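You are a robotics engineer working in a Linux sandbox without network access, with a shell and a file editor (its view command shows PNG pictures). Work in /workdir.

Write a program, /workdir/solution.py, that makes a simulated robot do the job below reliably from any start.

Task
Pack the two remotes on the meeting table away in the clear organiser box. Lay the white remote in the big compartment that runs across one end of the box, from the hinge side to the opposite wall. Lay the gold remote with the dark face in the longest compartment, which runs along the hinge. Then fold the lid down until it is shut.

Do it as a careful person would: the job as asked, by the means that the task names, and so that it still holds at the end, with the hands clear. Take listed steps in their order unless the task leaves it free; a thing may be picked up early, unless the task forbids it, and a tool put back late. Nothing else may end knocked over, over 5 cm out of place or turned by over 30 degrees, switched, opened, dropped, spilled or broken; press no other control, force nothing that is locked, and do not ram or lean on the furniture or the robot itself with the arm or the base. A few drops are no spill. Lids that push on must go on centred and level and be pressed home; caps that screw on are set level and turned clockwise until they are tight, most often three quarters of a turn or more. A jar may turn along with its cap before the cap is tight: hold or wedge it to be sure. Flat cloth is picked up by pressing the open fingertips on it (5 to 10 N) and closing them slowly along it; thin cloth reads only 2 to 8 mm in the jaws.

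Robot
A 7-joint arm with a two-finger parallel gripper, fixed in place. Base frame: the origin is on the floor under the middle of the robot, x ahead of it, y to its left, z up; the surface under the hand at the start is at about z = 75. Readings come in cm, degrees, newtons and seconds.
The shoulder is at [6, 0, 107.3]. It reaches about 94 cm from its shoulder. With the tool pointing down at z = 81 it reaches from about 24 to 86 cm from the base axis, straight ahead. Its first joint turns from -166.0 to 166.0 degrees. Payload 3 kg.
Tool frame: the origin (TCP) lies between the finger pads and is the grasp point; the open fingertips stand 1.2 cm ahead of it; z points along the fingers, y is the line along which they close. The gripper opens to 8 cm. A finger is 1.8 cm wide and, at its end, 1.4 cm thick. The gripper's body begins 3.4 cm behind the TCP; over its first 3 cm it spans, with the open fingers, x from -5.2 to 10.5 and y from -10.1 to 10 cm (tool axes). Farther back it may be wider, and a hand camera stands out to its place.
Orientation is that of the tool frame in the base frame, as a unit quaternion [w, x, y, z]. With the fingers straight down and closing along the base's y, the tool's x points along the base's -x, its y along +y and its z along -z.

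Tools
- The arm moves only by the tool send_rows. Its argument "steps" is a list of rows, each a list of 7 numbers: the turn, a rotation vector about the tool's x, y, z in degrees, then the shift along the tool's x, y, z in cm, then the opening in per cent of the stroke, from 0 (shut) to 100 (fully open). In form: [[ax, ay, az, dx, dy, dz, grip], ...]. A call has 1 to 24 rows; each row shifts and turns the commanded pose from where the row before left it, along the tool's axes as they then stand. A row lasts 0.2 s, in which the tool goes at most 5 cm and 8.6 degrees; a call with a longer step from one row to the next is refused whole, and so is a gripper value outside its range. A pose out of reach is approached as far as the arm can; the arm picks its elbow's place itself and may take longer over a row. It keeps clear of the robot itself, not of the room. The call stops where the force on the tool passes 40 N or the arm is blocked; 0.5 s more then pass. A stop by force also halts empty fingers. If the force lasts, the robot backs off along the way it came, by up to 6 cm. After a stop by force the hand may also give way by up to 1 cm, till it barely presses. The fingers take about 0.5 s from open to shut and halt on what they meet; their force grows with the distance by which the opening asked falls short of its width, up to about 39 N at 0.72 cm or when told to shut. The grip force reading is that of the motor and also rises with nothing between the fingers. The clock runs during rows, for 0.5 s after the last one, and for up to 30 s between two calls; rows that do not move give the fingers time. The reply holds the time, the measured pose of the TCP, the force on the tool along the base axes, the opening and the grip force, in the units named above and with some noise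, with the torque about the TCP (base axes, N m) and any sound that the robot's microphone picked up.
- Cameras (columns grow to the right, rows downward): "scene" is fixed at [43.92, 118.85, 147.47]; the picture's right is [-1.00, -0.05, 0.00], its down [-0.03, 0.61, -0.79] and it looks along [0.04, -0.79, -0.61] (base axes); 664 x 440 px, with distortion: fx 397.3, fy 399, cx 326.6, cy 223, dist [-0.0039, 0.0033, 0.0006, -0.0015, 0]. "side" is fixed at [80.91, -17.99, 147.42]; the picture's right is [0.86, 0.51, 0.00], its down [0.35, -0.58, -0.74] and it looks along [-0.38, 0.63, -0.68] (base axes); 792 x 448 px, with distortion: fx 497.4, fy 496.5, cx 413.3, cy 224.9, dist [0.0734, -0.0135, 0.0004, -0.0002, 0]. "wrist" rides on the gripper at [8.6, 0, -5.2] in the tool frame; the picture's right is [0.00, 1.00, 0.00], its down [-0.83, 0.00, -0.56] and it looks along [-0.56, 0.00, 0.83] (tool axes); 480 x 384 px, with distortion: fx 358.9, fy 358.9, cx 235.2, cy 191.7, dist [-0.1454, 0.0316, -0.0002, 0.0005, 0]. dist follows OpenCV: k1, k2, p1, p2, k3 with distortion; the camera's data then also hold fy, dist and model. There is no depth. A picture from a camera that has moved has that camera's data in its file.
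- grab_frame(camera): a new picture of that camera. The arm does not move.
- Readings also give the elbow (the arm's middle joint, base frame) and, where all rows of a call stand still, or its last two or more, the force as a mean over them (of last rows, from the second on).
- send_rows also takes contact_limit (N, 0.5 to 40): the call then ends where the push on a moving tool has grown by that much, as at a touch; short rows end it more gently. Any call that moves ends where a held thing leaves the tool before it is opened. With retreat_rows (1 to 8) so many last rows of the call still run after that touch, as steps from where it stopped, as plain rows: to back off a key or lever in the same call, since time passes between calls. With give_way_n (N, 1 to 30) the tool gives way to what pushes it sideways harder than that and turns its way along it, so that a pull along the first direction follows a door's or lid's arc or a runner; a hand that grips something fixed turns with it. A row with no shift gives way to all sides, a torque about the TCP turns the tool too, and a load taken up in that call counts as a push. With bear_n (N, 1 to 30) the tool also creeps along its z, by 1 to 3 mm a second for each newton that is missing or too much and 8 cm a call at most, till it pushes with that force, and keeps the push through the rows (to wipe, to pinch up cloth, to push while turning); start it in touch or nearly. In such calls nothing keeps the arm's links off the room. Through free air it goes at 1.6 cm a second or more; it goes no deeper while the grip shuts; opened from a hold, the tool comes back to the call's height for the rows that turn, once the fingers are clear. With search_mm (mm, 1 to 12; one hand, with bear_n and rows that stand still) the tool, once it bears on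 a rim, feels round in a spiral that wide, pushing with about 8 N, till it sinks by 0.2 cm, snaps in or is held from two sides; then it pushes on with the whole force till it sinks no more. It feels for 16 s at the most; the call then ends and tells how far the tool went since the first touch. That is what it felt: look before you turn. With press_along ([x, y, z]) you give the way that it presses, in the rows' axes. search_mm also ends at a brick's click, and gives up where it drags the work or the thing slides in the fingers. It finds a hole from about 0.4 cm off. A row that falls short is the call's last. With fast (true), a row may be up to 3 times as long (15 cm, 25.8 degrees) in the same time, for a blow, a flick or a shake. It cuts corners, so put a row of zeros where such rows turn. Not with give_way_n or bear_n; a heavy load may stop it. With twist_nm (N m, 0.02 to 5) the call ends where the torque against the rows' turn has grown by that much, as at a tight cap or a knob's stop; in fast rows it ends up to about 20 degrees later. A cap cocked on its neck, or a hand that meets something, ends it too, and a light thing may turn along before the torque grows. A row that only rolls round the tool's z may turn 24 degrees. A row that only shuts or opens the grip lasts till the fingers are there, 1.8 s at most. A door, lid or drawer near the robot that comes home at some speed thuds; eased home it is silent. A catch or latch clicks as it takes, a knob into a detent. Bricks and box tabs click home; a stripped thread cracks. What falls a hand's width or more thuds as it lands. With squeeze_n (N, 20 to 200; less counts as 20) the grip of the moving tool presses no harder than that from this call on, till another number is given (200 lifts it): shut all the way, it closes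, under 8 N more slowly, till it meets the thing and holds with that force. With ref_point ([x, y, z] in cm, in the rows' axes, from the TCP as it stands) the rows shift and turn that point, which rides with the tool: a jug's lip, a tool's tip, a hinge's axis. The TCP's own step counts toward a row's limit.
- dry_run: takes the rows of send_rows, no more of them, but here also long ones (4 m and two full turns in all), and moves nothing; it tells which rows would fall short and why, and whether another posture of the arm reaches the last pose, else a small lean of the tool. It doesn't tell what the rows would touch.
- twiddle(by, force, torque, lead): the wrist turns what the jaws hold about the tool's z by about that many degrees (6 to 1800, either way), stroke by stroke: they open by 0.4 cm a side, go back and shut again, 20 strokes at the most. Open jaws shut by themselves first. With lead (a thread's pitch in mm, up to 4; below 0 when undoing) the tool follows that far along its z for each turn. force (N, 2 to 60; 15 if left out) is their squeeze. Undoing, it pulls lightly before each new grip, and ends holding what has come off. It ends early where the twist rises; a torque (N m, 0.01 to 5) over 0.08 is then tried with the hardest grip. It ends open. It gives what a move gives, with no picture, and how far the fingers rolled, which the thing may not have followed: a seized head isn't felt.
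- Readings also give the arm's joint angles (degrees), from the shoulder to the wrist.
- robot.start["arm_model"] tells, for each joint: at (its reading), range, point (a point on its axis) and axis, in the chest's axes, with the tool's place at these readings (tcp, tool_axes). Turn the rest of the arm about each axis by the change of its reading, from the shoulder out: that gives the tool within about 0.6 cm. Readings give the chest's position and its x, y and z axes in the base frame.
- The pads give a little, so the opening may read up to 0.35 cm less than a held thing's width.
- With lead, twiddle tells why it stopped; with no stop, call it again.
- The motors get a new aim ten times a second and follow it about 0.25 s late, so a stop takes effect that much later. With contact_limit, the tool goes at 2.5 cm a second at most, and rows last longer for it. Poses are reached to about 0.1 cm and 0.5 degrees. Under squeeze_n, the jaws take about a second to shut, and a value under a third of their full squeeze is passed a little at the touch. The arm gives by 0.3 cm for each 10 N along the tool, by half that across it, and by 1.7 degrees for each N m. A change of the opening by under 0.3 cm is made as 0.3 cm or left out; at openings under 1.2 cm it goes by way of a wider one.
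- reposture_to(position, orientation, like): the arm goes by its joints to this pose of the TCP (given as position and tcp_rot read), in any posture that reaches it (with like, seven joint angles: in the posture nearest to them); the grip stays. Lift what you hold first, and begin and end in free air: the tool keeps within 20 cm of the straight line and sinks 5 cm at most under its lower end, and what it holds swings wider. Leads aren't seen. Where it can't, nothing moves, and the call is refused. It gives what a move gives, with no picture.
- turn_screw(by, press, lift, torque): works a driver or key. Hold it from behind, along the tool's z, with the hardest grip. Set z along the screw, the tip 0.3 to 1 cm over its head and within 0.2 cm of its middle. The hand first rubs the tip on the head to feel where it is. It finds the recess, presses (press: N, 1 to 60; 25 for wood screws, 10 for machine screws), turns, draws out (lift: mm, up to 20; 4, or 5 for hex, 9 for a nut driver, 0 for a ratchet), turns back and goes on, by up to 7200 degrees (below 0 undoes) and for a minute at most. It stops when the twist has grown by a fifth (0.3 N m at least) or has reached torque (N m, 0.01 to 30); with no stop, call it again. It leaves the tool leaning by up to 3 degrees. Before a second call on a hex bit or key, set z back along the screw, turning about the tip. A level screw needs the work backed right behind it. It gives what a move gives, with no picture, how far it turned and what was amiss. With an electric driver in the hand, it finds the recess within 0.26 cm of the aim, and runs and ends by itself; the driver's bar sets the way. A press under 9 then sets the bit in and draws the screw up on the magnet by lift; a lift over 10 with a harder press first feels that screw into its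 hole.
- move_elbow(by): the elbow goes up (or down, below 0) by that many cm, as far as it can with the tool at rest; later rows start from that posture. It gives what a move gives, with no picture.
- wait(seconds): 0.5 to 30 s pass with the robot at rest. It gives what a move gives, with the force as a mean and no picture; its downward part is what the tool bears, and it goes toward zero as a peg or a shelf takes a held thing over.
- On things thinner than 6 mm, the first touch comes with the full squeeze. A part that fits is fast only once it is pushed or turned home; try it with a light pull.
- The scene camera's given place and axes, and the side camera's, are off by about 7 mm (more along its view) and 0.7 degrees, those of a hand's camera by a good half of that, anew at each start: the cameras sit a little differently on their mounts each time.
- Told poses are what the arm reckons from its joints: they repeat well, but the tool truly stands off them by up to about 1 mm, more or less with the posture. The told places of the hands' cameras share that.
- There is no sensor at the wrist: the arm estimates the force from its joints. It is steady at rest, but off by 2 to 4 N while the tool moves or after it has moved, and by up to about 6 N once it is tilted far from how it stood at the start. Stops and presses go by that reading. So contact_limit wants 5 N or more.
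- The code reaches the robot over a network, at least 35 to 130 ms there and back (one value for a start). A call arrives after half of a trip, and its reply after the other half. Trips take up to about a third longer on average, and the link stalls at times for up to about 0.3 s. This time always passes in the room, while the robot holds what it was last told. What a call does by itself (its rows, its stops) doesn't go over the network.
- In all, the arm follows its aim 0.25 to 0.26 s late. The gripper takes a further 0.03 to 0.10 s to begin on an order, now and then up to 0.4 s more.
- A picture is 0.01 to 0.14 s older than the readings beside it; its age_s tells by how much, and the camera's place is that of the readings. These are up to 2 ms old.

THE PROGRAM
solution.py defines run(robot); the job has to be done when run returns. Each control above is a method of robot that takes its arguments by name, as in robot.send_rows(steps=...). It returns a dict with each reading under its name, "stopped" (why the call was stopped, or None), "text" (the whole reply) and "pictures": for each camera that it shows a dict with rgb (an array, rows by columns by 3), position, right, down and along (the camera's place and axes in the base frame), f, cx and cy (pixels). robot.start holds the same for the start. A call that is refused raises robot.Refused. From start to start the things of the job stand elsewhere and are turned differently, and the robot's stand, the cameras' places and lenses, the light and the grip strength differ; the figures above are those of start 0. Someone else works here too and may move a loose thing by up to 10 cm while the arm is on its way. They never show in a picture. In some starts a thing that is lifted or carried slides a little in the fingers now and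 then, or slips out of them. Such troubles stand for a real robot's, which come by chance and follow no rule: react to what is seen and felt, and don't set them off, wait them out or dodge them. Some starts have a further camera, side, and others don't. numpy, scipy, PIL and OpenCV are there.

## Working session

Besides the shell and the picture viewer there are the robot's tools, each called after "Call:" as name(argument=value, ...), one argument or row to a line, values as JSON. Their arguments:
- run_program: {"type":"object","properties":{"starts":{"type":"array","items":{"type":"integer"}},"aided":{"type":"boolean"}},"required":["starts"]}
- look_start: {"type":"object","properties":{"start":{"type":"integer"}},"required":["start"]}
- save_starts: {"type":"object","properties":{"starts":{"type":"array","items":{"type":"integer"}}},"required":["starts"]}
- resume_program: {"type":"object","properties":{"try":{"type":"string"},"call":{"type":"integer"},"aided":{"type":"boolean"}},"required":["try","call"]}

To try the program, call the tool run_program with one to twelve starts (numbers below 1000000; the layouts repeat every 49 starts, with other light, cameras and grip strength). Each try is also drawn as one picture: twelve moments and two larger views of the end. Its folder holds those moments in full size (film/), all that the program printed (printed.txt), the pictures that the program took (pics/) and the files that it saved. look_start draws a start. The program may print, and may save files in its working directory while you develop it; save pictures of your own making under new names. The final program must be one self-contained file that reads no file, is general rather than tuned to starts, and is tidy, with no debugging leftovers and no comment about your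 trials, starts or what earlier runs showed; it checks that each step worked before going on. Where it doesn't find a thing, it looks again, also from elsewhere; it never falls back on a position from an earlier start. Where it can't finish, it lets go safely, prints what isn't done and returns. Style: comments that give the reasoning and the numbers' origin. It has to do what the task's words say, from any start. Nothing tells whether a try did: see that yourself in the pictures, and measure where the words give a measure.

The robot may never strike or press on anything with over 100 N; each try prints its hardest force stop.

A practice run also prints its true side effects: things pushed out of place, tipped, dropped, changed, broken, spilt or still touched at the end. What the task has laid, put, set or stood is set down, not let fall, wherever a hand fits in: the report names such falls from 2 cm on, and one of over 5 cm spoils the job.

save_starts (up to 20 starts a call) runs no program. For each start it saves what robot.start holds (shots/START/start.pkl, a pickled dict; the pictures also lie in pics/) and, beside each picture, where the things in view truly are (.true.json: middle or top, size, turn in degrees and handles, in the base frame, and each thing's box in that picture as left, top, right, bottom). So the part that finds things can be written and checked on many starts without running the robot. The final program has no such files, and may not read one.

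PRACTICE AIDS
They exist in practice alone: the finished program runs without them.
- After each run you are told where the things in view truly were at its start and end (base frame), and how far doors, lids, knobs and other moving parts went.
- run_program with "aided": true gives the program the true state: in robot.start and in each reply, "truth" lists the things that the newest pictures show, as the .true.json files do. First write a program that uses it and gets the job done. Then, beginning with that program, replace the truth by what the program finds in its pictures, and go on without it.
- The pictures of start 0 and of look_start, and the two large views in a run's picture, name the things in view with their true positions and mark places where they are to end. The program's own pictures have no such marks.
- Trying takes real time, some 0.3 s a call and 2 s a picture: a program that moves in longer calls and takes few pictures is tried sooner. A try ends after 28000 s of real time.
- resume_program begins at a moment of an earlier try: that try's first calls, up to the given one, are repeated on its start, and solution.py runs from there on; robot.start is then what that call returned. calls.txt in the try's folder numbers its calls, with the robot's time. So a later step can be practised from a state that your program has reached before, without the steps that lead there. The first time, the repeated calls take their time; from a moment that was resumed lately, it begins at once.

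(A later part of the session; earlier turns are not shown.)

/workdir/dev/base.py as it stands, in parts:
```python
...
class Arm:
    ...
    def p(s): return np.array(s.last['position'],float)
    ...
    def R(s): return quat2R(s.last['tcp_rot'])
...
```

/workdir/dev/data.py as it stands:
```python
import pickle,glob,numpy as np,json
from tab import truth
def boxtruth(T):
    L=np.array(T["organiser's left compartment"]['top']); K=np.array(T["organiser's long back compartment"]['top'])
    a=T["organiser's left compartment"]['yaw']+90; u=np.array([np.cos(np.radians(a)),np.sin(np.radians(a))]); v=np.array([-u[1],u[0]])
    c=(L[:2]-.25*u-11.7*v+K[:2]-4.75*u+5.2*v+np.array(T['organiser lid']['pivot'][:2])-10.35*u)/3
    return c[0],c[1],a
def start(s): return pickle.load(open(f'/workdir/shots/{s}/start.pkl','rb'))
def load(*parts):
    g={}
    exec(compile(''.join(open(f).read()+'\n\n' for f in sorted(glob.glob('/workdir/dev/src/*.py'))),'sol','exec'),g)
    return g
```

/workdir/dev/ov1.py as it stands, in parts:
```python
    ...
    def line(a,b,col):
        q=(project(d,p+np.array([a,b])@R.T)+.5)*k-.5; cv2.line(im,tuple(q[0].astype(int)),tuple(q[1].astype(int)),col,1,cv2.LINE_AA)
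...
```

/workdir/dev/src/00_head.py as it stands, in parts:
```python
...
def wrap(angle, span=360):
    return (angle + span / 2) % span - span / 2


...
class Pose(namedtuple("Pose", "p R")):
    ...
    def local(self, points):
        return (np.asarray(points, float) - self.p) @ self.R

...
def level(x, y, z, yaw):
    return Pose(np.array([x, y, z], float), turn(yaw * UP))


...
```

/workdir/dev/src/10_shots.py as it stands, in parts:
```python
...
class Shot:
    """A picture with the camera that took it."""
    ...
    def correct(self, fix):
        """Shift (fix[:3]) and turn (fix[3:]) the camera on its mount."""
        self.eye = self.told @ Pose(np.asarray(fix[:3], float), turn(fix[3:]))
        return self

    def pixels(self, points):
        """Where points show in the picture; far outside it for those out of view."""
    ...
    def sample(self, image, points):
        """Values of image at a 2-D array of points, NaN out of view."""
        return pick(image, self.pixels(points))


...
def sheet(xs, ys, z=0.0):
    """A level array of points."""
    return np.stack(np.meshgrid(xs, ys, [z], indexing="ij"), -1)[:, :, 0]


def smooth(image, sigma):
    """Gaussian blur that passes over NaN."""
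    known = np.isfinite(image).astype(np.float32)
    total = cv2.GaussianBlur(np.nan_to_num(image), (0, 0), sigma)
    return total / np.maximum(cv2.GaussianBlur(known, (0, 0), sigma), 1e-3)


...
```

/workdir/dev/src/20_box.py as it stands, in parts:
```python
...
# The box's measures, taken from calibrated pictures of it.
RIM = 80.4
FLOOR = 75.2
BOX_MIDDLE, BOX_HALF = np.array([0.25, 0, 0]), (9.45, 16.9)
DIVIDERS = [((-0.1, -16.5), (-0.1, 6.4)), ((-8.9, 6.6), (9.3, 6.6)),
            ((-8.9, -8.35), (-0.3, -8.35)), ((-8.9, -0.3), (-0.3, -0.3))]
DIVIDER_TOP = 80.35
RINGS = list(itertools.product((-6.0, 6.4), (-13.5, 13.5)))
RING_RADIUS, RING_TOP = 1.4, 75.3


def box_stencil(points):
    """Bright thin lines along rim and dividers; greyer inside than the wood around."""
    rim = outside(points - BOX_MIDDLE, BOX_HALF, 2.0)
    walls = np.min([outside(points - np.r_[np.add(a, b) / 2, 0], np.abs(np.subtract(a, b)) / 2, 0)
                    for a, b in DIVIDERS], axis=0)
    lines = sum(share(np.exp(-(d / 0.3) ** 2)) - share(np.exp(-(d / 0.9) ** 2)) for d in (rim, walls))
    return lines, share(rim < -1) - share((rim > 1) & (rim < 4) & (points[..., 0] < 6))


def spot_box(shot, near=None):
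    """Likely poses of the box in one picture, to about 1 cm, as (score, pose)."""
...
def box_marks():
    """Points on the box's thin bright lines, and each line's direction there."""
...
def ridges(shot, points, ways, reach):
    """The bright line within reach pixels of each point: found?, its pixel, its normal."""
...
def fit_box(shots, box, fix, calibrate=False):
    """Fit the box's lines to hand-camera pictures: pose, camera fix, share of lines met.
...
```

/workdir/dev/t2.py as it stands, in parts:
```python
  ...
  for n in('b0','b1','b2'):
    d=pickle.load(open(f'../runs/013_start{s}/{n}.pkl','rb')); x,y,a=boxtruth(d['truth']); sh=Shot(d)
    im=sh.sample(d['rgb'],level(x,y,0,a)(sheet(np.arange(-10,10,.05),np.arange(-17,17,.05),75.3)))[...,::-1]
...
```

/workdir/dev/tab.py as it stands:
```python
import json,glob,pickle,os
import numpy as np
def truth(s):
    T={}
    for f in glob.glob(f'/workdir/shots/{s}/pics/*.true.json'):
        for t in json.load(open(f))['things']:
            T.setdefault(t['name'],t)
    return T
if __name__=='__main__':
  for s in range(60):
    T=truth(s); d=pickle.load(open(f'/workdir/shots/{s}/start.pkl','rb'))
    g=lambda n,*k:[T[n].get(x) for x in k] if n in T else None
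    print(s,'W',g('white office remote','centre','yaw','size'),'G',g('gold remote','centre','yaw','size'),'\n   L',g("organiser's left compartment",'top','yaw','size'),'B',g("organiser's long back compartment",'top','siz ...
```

View /workdir/dev/m1.png

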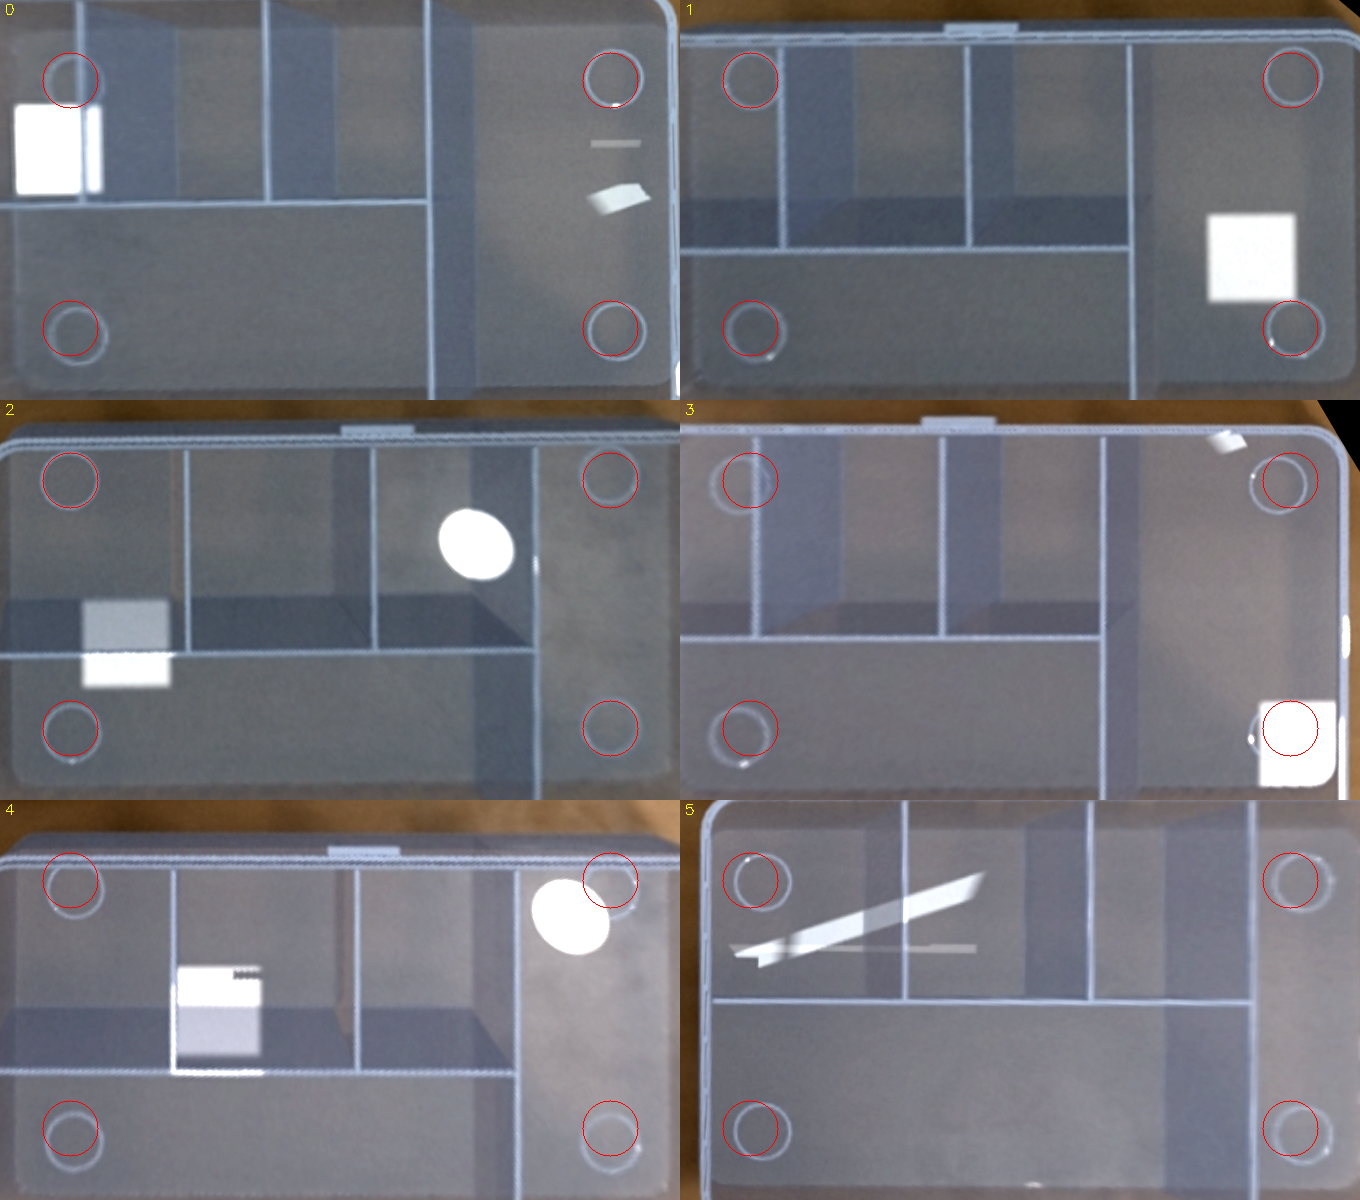

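```bash
cd /workdir/dev; cat > t3.py <<'E'
from data import *
G=load(); globals().update(G)
S=(2,8,15,16,25,28,35,41)
D={s:[pickle.load(open(f'../runs/013_start{s}/{n}.pkl','rb')) for n in('b0','b1','b2')] for s in S}
SH={s:[Shot(d) for d in D[s]] for s in S}; TR={s:boxtruth(D[s][0]['truth']) for s in S}
def setm(m):
    G['DIVIDERS']=[((m[0],-16.3),(m[0],6.2)),((-8.7,m[1]),(9.1,m[1])),((-8.7,m[2]),(-0.5,m[2])),((-8.7,m[3]),(-0.5,m[3]))]
    G['DIVIDER_TOP']=m[4]; G['RINGS']=list(itertools.product(m[5:7],m[7:9])); G['RING_RADIUS'],G['RING_TOP']=m[9:11]
m=np.array([-0.1,6.6,-8.35,-0.3,80.35,-6,6.4,-13.5,13.5,1.4,75.3]); setm(m)
def report():
  X=[]
  for s in S:
    t=TR[s]; b0=spot_box(SH[s][1].correct(np.zeros(6)),level(t[0]+2,t[1]-2,0,t[2]))[0]
    b,fix,q=fit_box(SH[s],b0[1],np.zeros(6),True); e=level(t[0],t[1],0,t[2]).local(b.p)
    singles=[fit_box([sh],b,fix) for sh in SH[s]]
    print(s,round(b0[0],2),e.round(2)[:2],round(wrap(b.yaw-t[2]),2),fix.round(2),round(q,2),[b.local(x[0].p)[:2].round(2).tolist() for x in singles]); X.append(np.r_[b.p[:2],b.yaw,fix])
  return np.array(X)
X=report()
for it in range(2):
    pts,ways=box_marks(); seen={}
    for s,x in zip(S,X):
        b=level(x[0],x[1],0,x[2]); seen[s]=[ridges(sh.correct(x[3:]),b(pts),ways@b.R.T,3) for sh in SH[s]]
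    def f(z):
        setm(z[:11]); pts,_=box_marks(); o=[]
        for s,x in zip(S,z[11:].reshape(-1,9)):
            b=level(x[0],x[1],0,x[2]); t=TR[s]
            for sh,(fd,at,n) in zip(SH[s],seen[s]):
                r=((sh.correct(x[3:]).pixels(b(pts))-at)*n).sum(1)[fd]; o.append(np.sign(r)*np.sqrt(np.log1p((r/.5)**2))*.5)
            o+= [x[3:]*2,(x[:2]-t[:2])*15,[wrap(x[2]-t[2])*10]]
        return np.concatenate(o)
    r=least_squares(f,np.r_[m,X.ravel()],max_nfev=15); m=r.x[:11]; X=r.x[11:].reshape(-1,9); setm(m); print(m.round(3),np.sqrt(np.mean(r.fun**2)))
X=report(); print(X[:,3:].mean(0).round(2),X[:,3:].std(0).round(2))
E
time python3 t3.py
```

```text
2 0.63 [-0.07 -0.1 ] -0.17 [-0.36  0.66 -1.43  0.29  0.03  0.06] 0.82 [[0.0, -0.0], [-0.01, -0.0], [0.01, 0.0]]
8 1.21 [-0.16  0.05] -0.05 [ 0.08  0.4  -0.05 -0.19  0.18  0.16] 0.79 [[-0.01, 0.0], [0.02, 0.0], [-0.01, -0.01]]
15 1.28 [-0.03  0.04] 0.45 [ 0.18 -0.17  0.15 -0.37 -0.31 -0.03] 0.82 [[0.01, 0.01], [-0.01, -0.02], [-0.0, 0.01]]
16 1.3 [-0.06  0.02] -0.07 [ 0.12  0.25  0.01  0.25 -0.4  -0.08] 0.8 [[-0.03, -0.01], [0.02, 0.03], [-0.0, -0.03]]
25 1.12 [-0.12  0.03] -0.4 [ 0.05 -0.04  0.18 -0.22  0.24  0.31] 0.8 [[-0.01, 0.0], [0.02, 0.0], [-0.02, -0.01]]
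28 1.11 [-0.09 -0.07] -0.11 [-0.18  0.26 -0.67  1.01  0.35  0.13] 0.81 [[0.01, 0.0], [-0.01, -0.01], [-0.0, 0.01]]
35 1.08 [-0.14  0.07] 0.1 [-0.01 -0.05 -0.62 -0.17  0.02  0.06] 0.84 [[-0.02, 0.0], [0.02, 0.02], [-0.0, -0.02]]
41 1.23 [-0.13 -0.24] -0.09 [ 0.35  0.03  0.31  0.35 -0.12 -0.15] 0.78 [[0.01, 0.0], [-0.01, -0.01], [0.0, 0.01]]
[ -0.23    6.521  -8.294  -0.37   80.436  -6.01    6.533 -13.377  13.433
   1.355  75.334] 0.22582739657708434
[ -0.23    6.521  -8.293  -0.371  80.443  -6.012   6.532 -13.376  13.432
   1.361  75.34 ] 0.2213890969922941
2 0.68 [ 0.03 -0.07] -0.09 [-0.34  0.63 -1.14  0.19  0.01  0.  ] 0.96 [[0.01, -0.0], [-0.02, 0.0], [0.01, 0.0]]
8 1.19 [-0.05  0.07] -0.07 [ 0.07  0.43  0.21 -0.22  0.2   0.2 ] 0.95 [[-0.01, 0.0], [0.02, 0.0], [-0.0, -0.01]]
15 1.12 [0.06 0.06] 0.31 [ 0.04 -0.08  0.37 -0.3  -0.11  0.22] 0.97 [[0.01, 0.01], [-0.01, -0.01], [-0.0, 0.01]]
16 1.25 [0.04 0.04] -0.09 [ 0.11  0.28  0.28  0.24 -0.38 -0.05] 0.97 [[-0.01, -0.0], [0.02, 0.03], [-0.0, -0.03]]
25 1.09 [-0.02  0.05] -0.29 [ 0.06 -0.04  0.44 -0.29  0.21  0.21] 0.96 [[-0.01, 0.01], [0.02, -0.0], [-0.01, -0.0]]
28 1.12 [ 0.02 -0.04] -0.0 [-0.16  0.15 -0.38  0.78  0.31  0.04] 0.94 [[0.01, 0.0], [-0.02, -0.01], [-0.0, 0.02]]
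35 1.14 [-0.04  0.09] 0.15 [-0.01 -0.01 -0.37 -0.18  0.03  0.03] 0.99 [[-0.02, -0.0], [0.02, 0.02], [-0.0, -0.02]]
41 1.16 [-0.03 -0.21] -0.08 [ 0.3   0.04  0.55  0.29 -0.04 -0.08] 0.94 [[0.02, 0.0], [-0.01, -0.01], [0.0, 0.01]]
[ 0.01  0.18 -0.01  0.07  0.03  0.07] [0.18 0.24 0.54 0.35 0.2  0.11]
real	0m17.078s
user	0m19.078s
sys	0m0.184s
```

```bash
cd /workdir/dev; python3 - <<'E'
s=open('src/20_box.py').read()
a=s.index('DIVIDERS ='); b=s.index('def box_stencil')
s=s[:a]+'''DIVIDERS = [((-0.23, -16.3), (-0.23, 6.2)), ((-8.7, 6.52), (9.1, 6.52)),
            ((-8.7, -8.29), (-0.5, -8.29)), ((-8.7, -0.37), (-0.5, -0.37))]
RINGS = list(itertools.product((-6.01, 6.53), (-13.38, 13.43)))  # moulded in the floor
RING_RADIUS, RING_TOP = 1.36, 75.34


'''+s[b:]
s=s.replace('DIVIDER_TOP','RIM').replace('RIM = 80.4\n','RIM = 80.44\n')
open('src/20_box.py','w').write(s)
E
cat > t4.py <<'E'
from data import *
G=load(); globals().update(G)
rows=[]
for nm in('white office remote','gold remote'):
  for cam in('scene','side'):
    ims=[]
    for s in range(60):
        d=start(s); T=truth(s)[nm]; sh=Shot(d['pictures'][cam])
        im=sh.sample(sh.picture['rgb'].astype('f4'),level(*T['centre'][:2],0,T['yaw']+90)(sheet(np.arange(-11,11,.14),np.arange(-4.2,4.2,.14),76.7)))
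        ims.append(np.clip(np.nan_to_num(im)*1.3,0,255).astype('u1')[...,::-1])
    rows+=[np.hstack(ims[:30]),np.hstack(ims[30:])]
cv2.imwrite('m1.png',np.vstack(rows))
rows=[]
for nm,n in(('white office remote','w0'),('gold remote','g0'),('gold remote','g1')):
    ims=[]
    for s in (2,8,15,16,25,28,35,41):
        d=pickle.load(open(f'../runs/013_start{s}/{n}.pkl','rb')); T=d['truth'][nm]; sh=Shot(d)
        im=sh.sample(sh.picture['rgb'].astype('f4'),level(*T['centre'][:2],0,T['yaw']+90)(sheet(np.arange(-9,9,.04),np.arange(-4.2,4.2,.04),76.7)))
        ims.append(np.clip(np.nan_to_num(im)*1.3,0,255).astype('u1')[...,::-1])
    rows+=[np.hstack(ims)]
cv2.imwrite('m2.png',np.vstack(rows))
E
python3 t4.py
```

```text
(no output)
```

View /workdir/dev/m1.png

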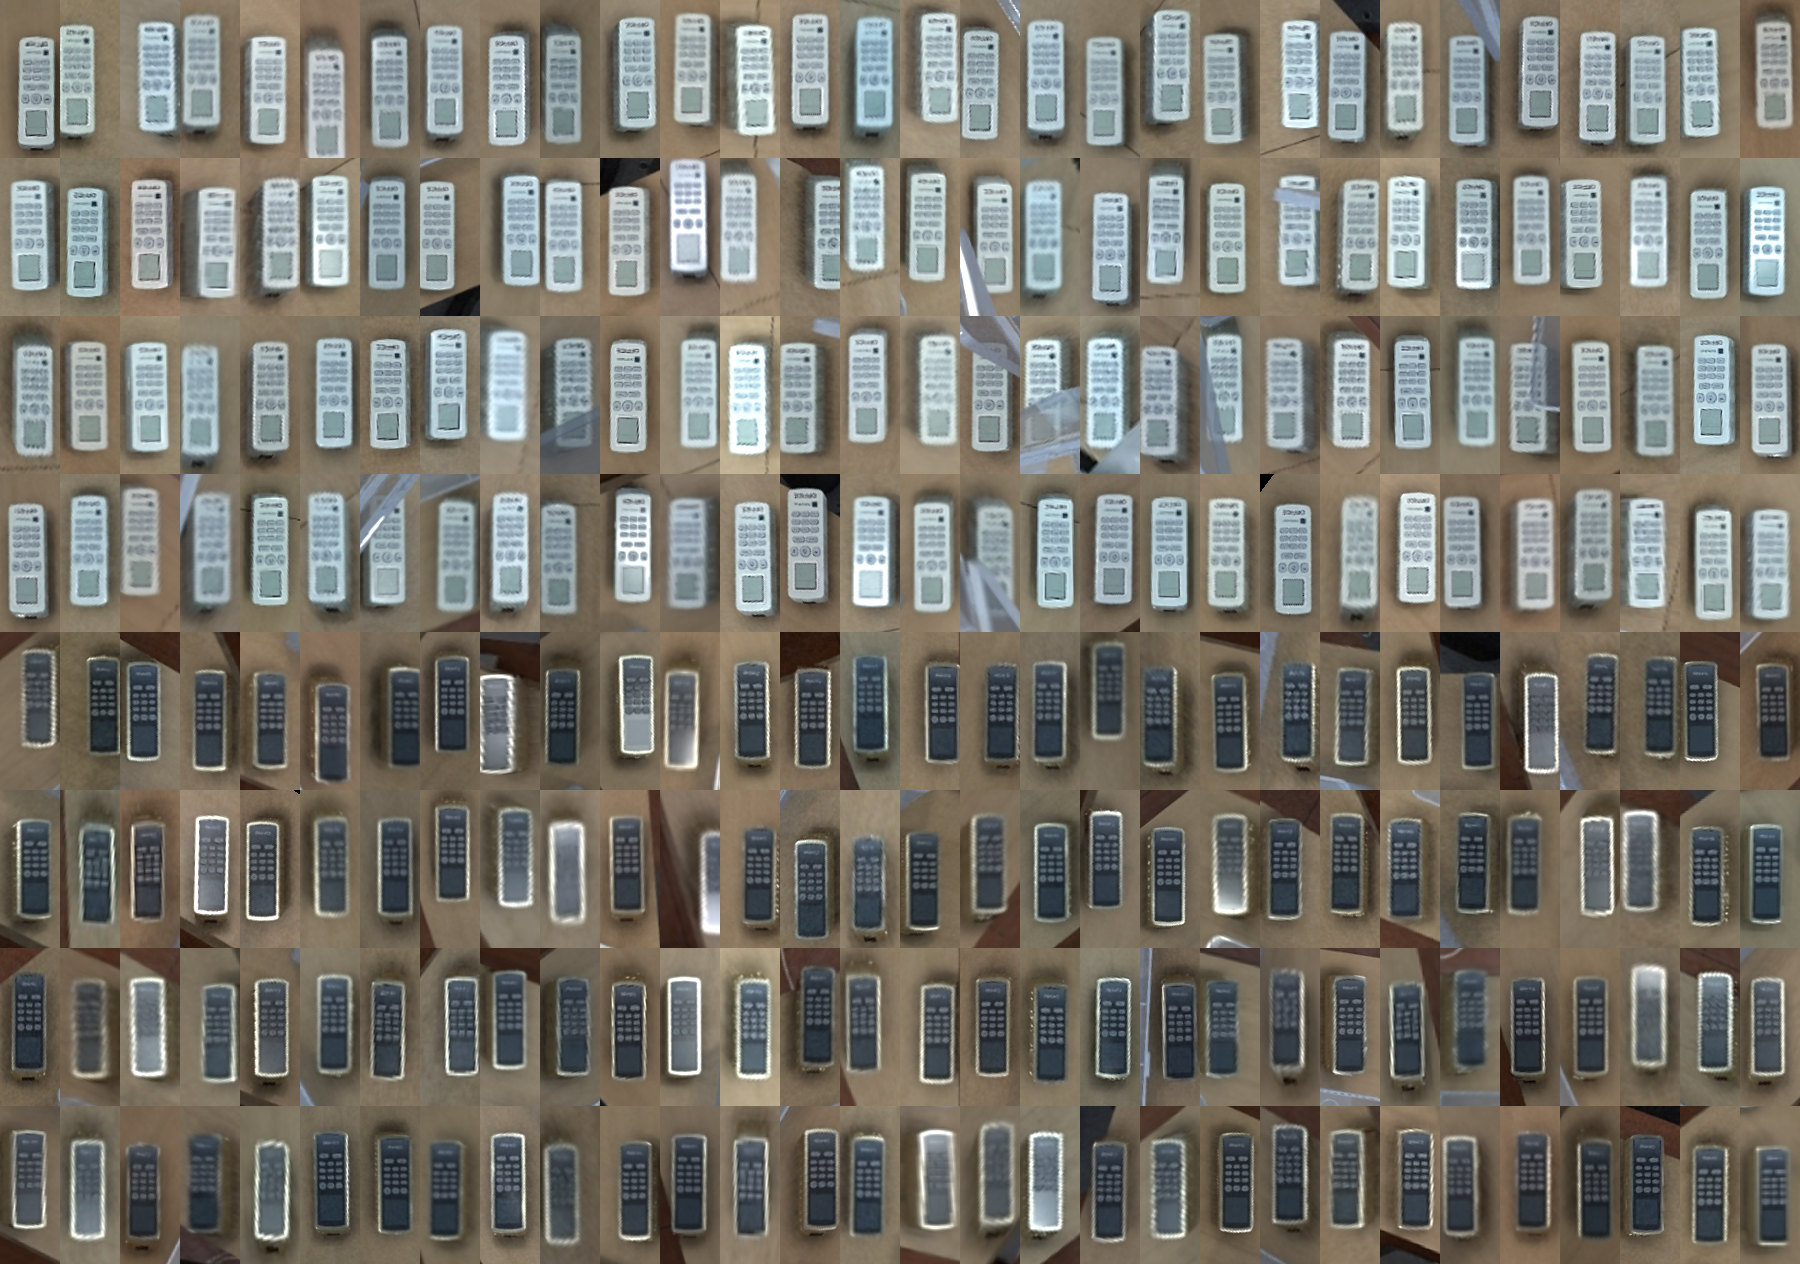

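View /workdir/dev/m2.png

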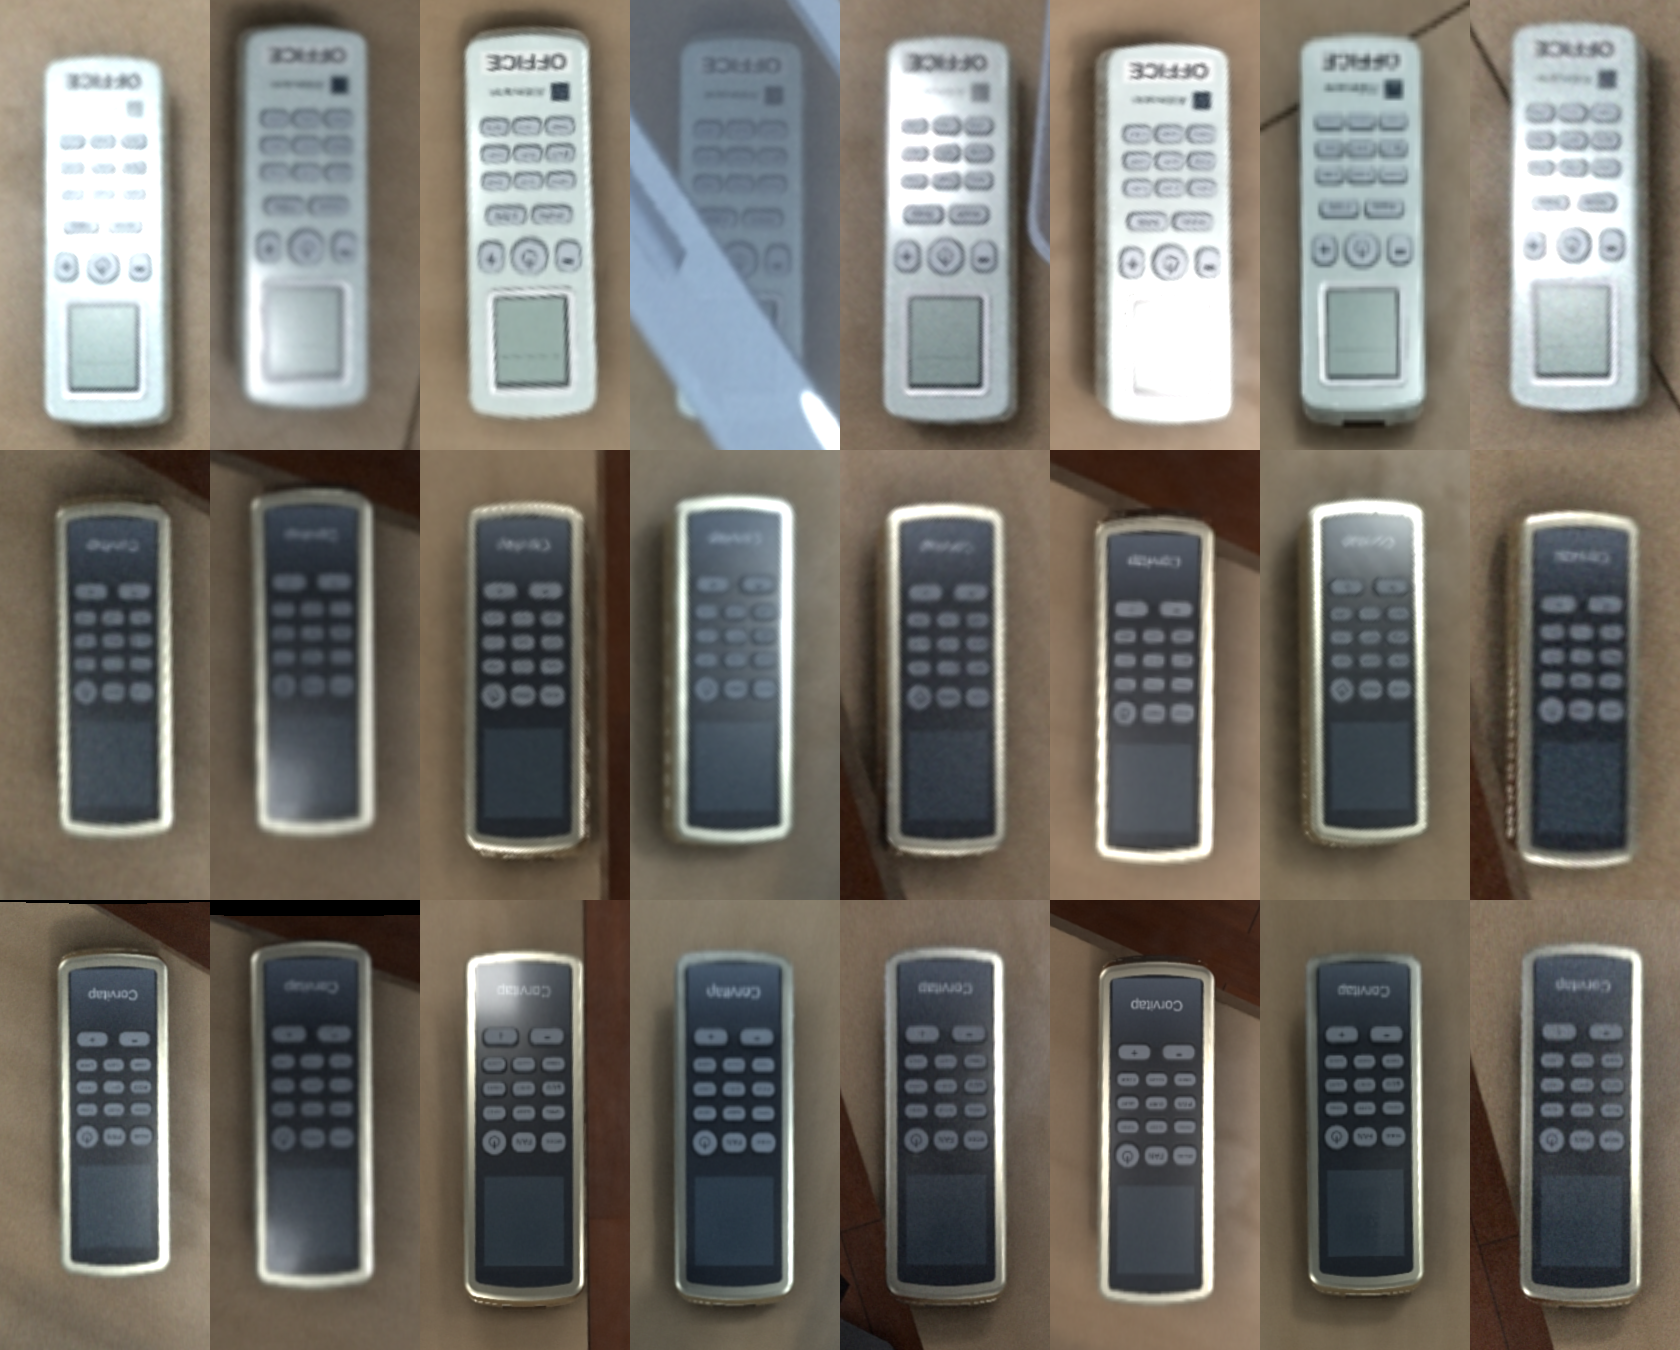

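```bash
cd /workdir/dev; cat > t5.py <<'E'
from data import *
G=load(); globals().update(G)
S=(2,8,15,16,25,28,35,41); FIX={}
for s in S:
    D=[pickle.load(open(f'../runs/013_start{s}/{n}.pkl','rb')) for n in('b0','b1','b2')]; t=boxtruth(D[0]['truth'])
    FIX[s]=fit_box([Shot(d) for d in D],level(t[0],t[1],0,t[2]),np.zeros(6),True)[1]
pickle.dump(FIX,open('fix.pkl','wb'))
out=[]
for nm,n,SS in(('white office remote','w0',(2,8,15,25,28,35,41)),('gold remote','g1',S)):
    ims=[]
    for s in SS:
        d=pickle.load(open(f'../runs/013_start{s}/{n}.pkl','rb')); T=d['truth'][nm]; sh=Shot(d).correct(FIX[s])
        im=sh.sample(sh.light,level(*T['centre'][:2],0,T['yaw']+90)(sheet(np.arange(-8.5,8.5,.02),np.arange(-3.5,3.5,.02),76.7)))
        ims.append(np.nan_to_num(im-smooth(im,60)))
    ref=np.mean(ims,0)
    for it in range(3):
        W=[];al=[]
        for im in ims:
            w=np.eye(2,3,dtype='f4'); _,w=cv2.findTransformECC(ref.astype('f4'),im.astype('f4'),w,cv2.MOTION_EUCLIDEAN,(3,60,1e-5),None,15)
            al.append(cv2.warpAffine(im,w,im.shape[::-1],flags=cv2.INTER_LINEAR|cv2.WARP_INVERSE_MAP,borderMode=cv2.BORDER_REPLICATE)); W.append((w@[175,425,1]-[175,425])*.02)
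        ref=np.median(al,0)
    print(np.round(W,2).tolist()); np.save(n+'.npy',ref)
    im=cv2.cvtColor(np.clip(128+ref*200,0,255).astype('u1'),cv2.COLOR_GRAY2BGR); im=cv2.resize(im,None,fx=2,fy=2)
    im=np.ascontiguousarray(im.transpose(1,0,2))
    for k in range(-8,9): cv2.line(im,(850+k*100,0),(850+k*100,700),(0,0,255),1); cv2.putText(im,str(k),(853+k*100,20),0,.6,(0,255,255),2)
    for k in range(-3,4): cv2.line(im,(0,350+k*100),(1700,350+k*100),(0,0,255),1); cv2.putText(im,str(k),(3,347+k*100),0,.6,(0,255,255),2)
    out.append(im)
cv2.imwrite('m1.png',np.vstack(out))
E
python3 t5.py
```

```text
[[-0.02, 0.02], [0.24, -0.02], [0.16, 0.19], [-0.22, 0.06], [0.12, 0.08], [-0.13, -0.27], [-0.04, -0.12]]
[[0.07, 0.44], [0.11, 0.46], [-0.03, 0.07], [-0.0, -0.14], [-0.12, -0.09], [0.01, 0.42], [0.0, -0.16], [-0.03, 0.05]]
```

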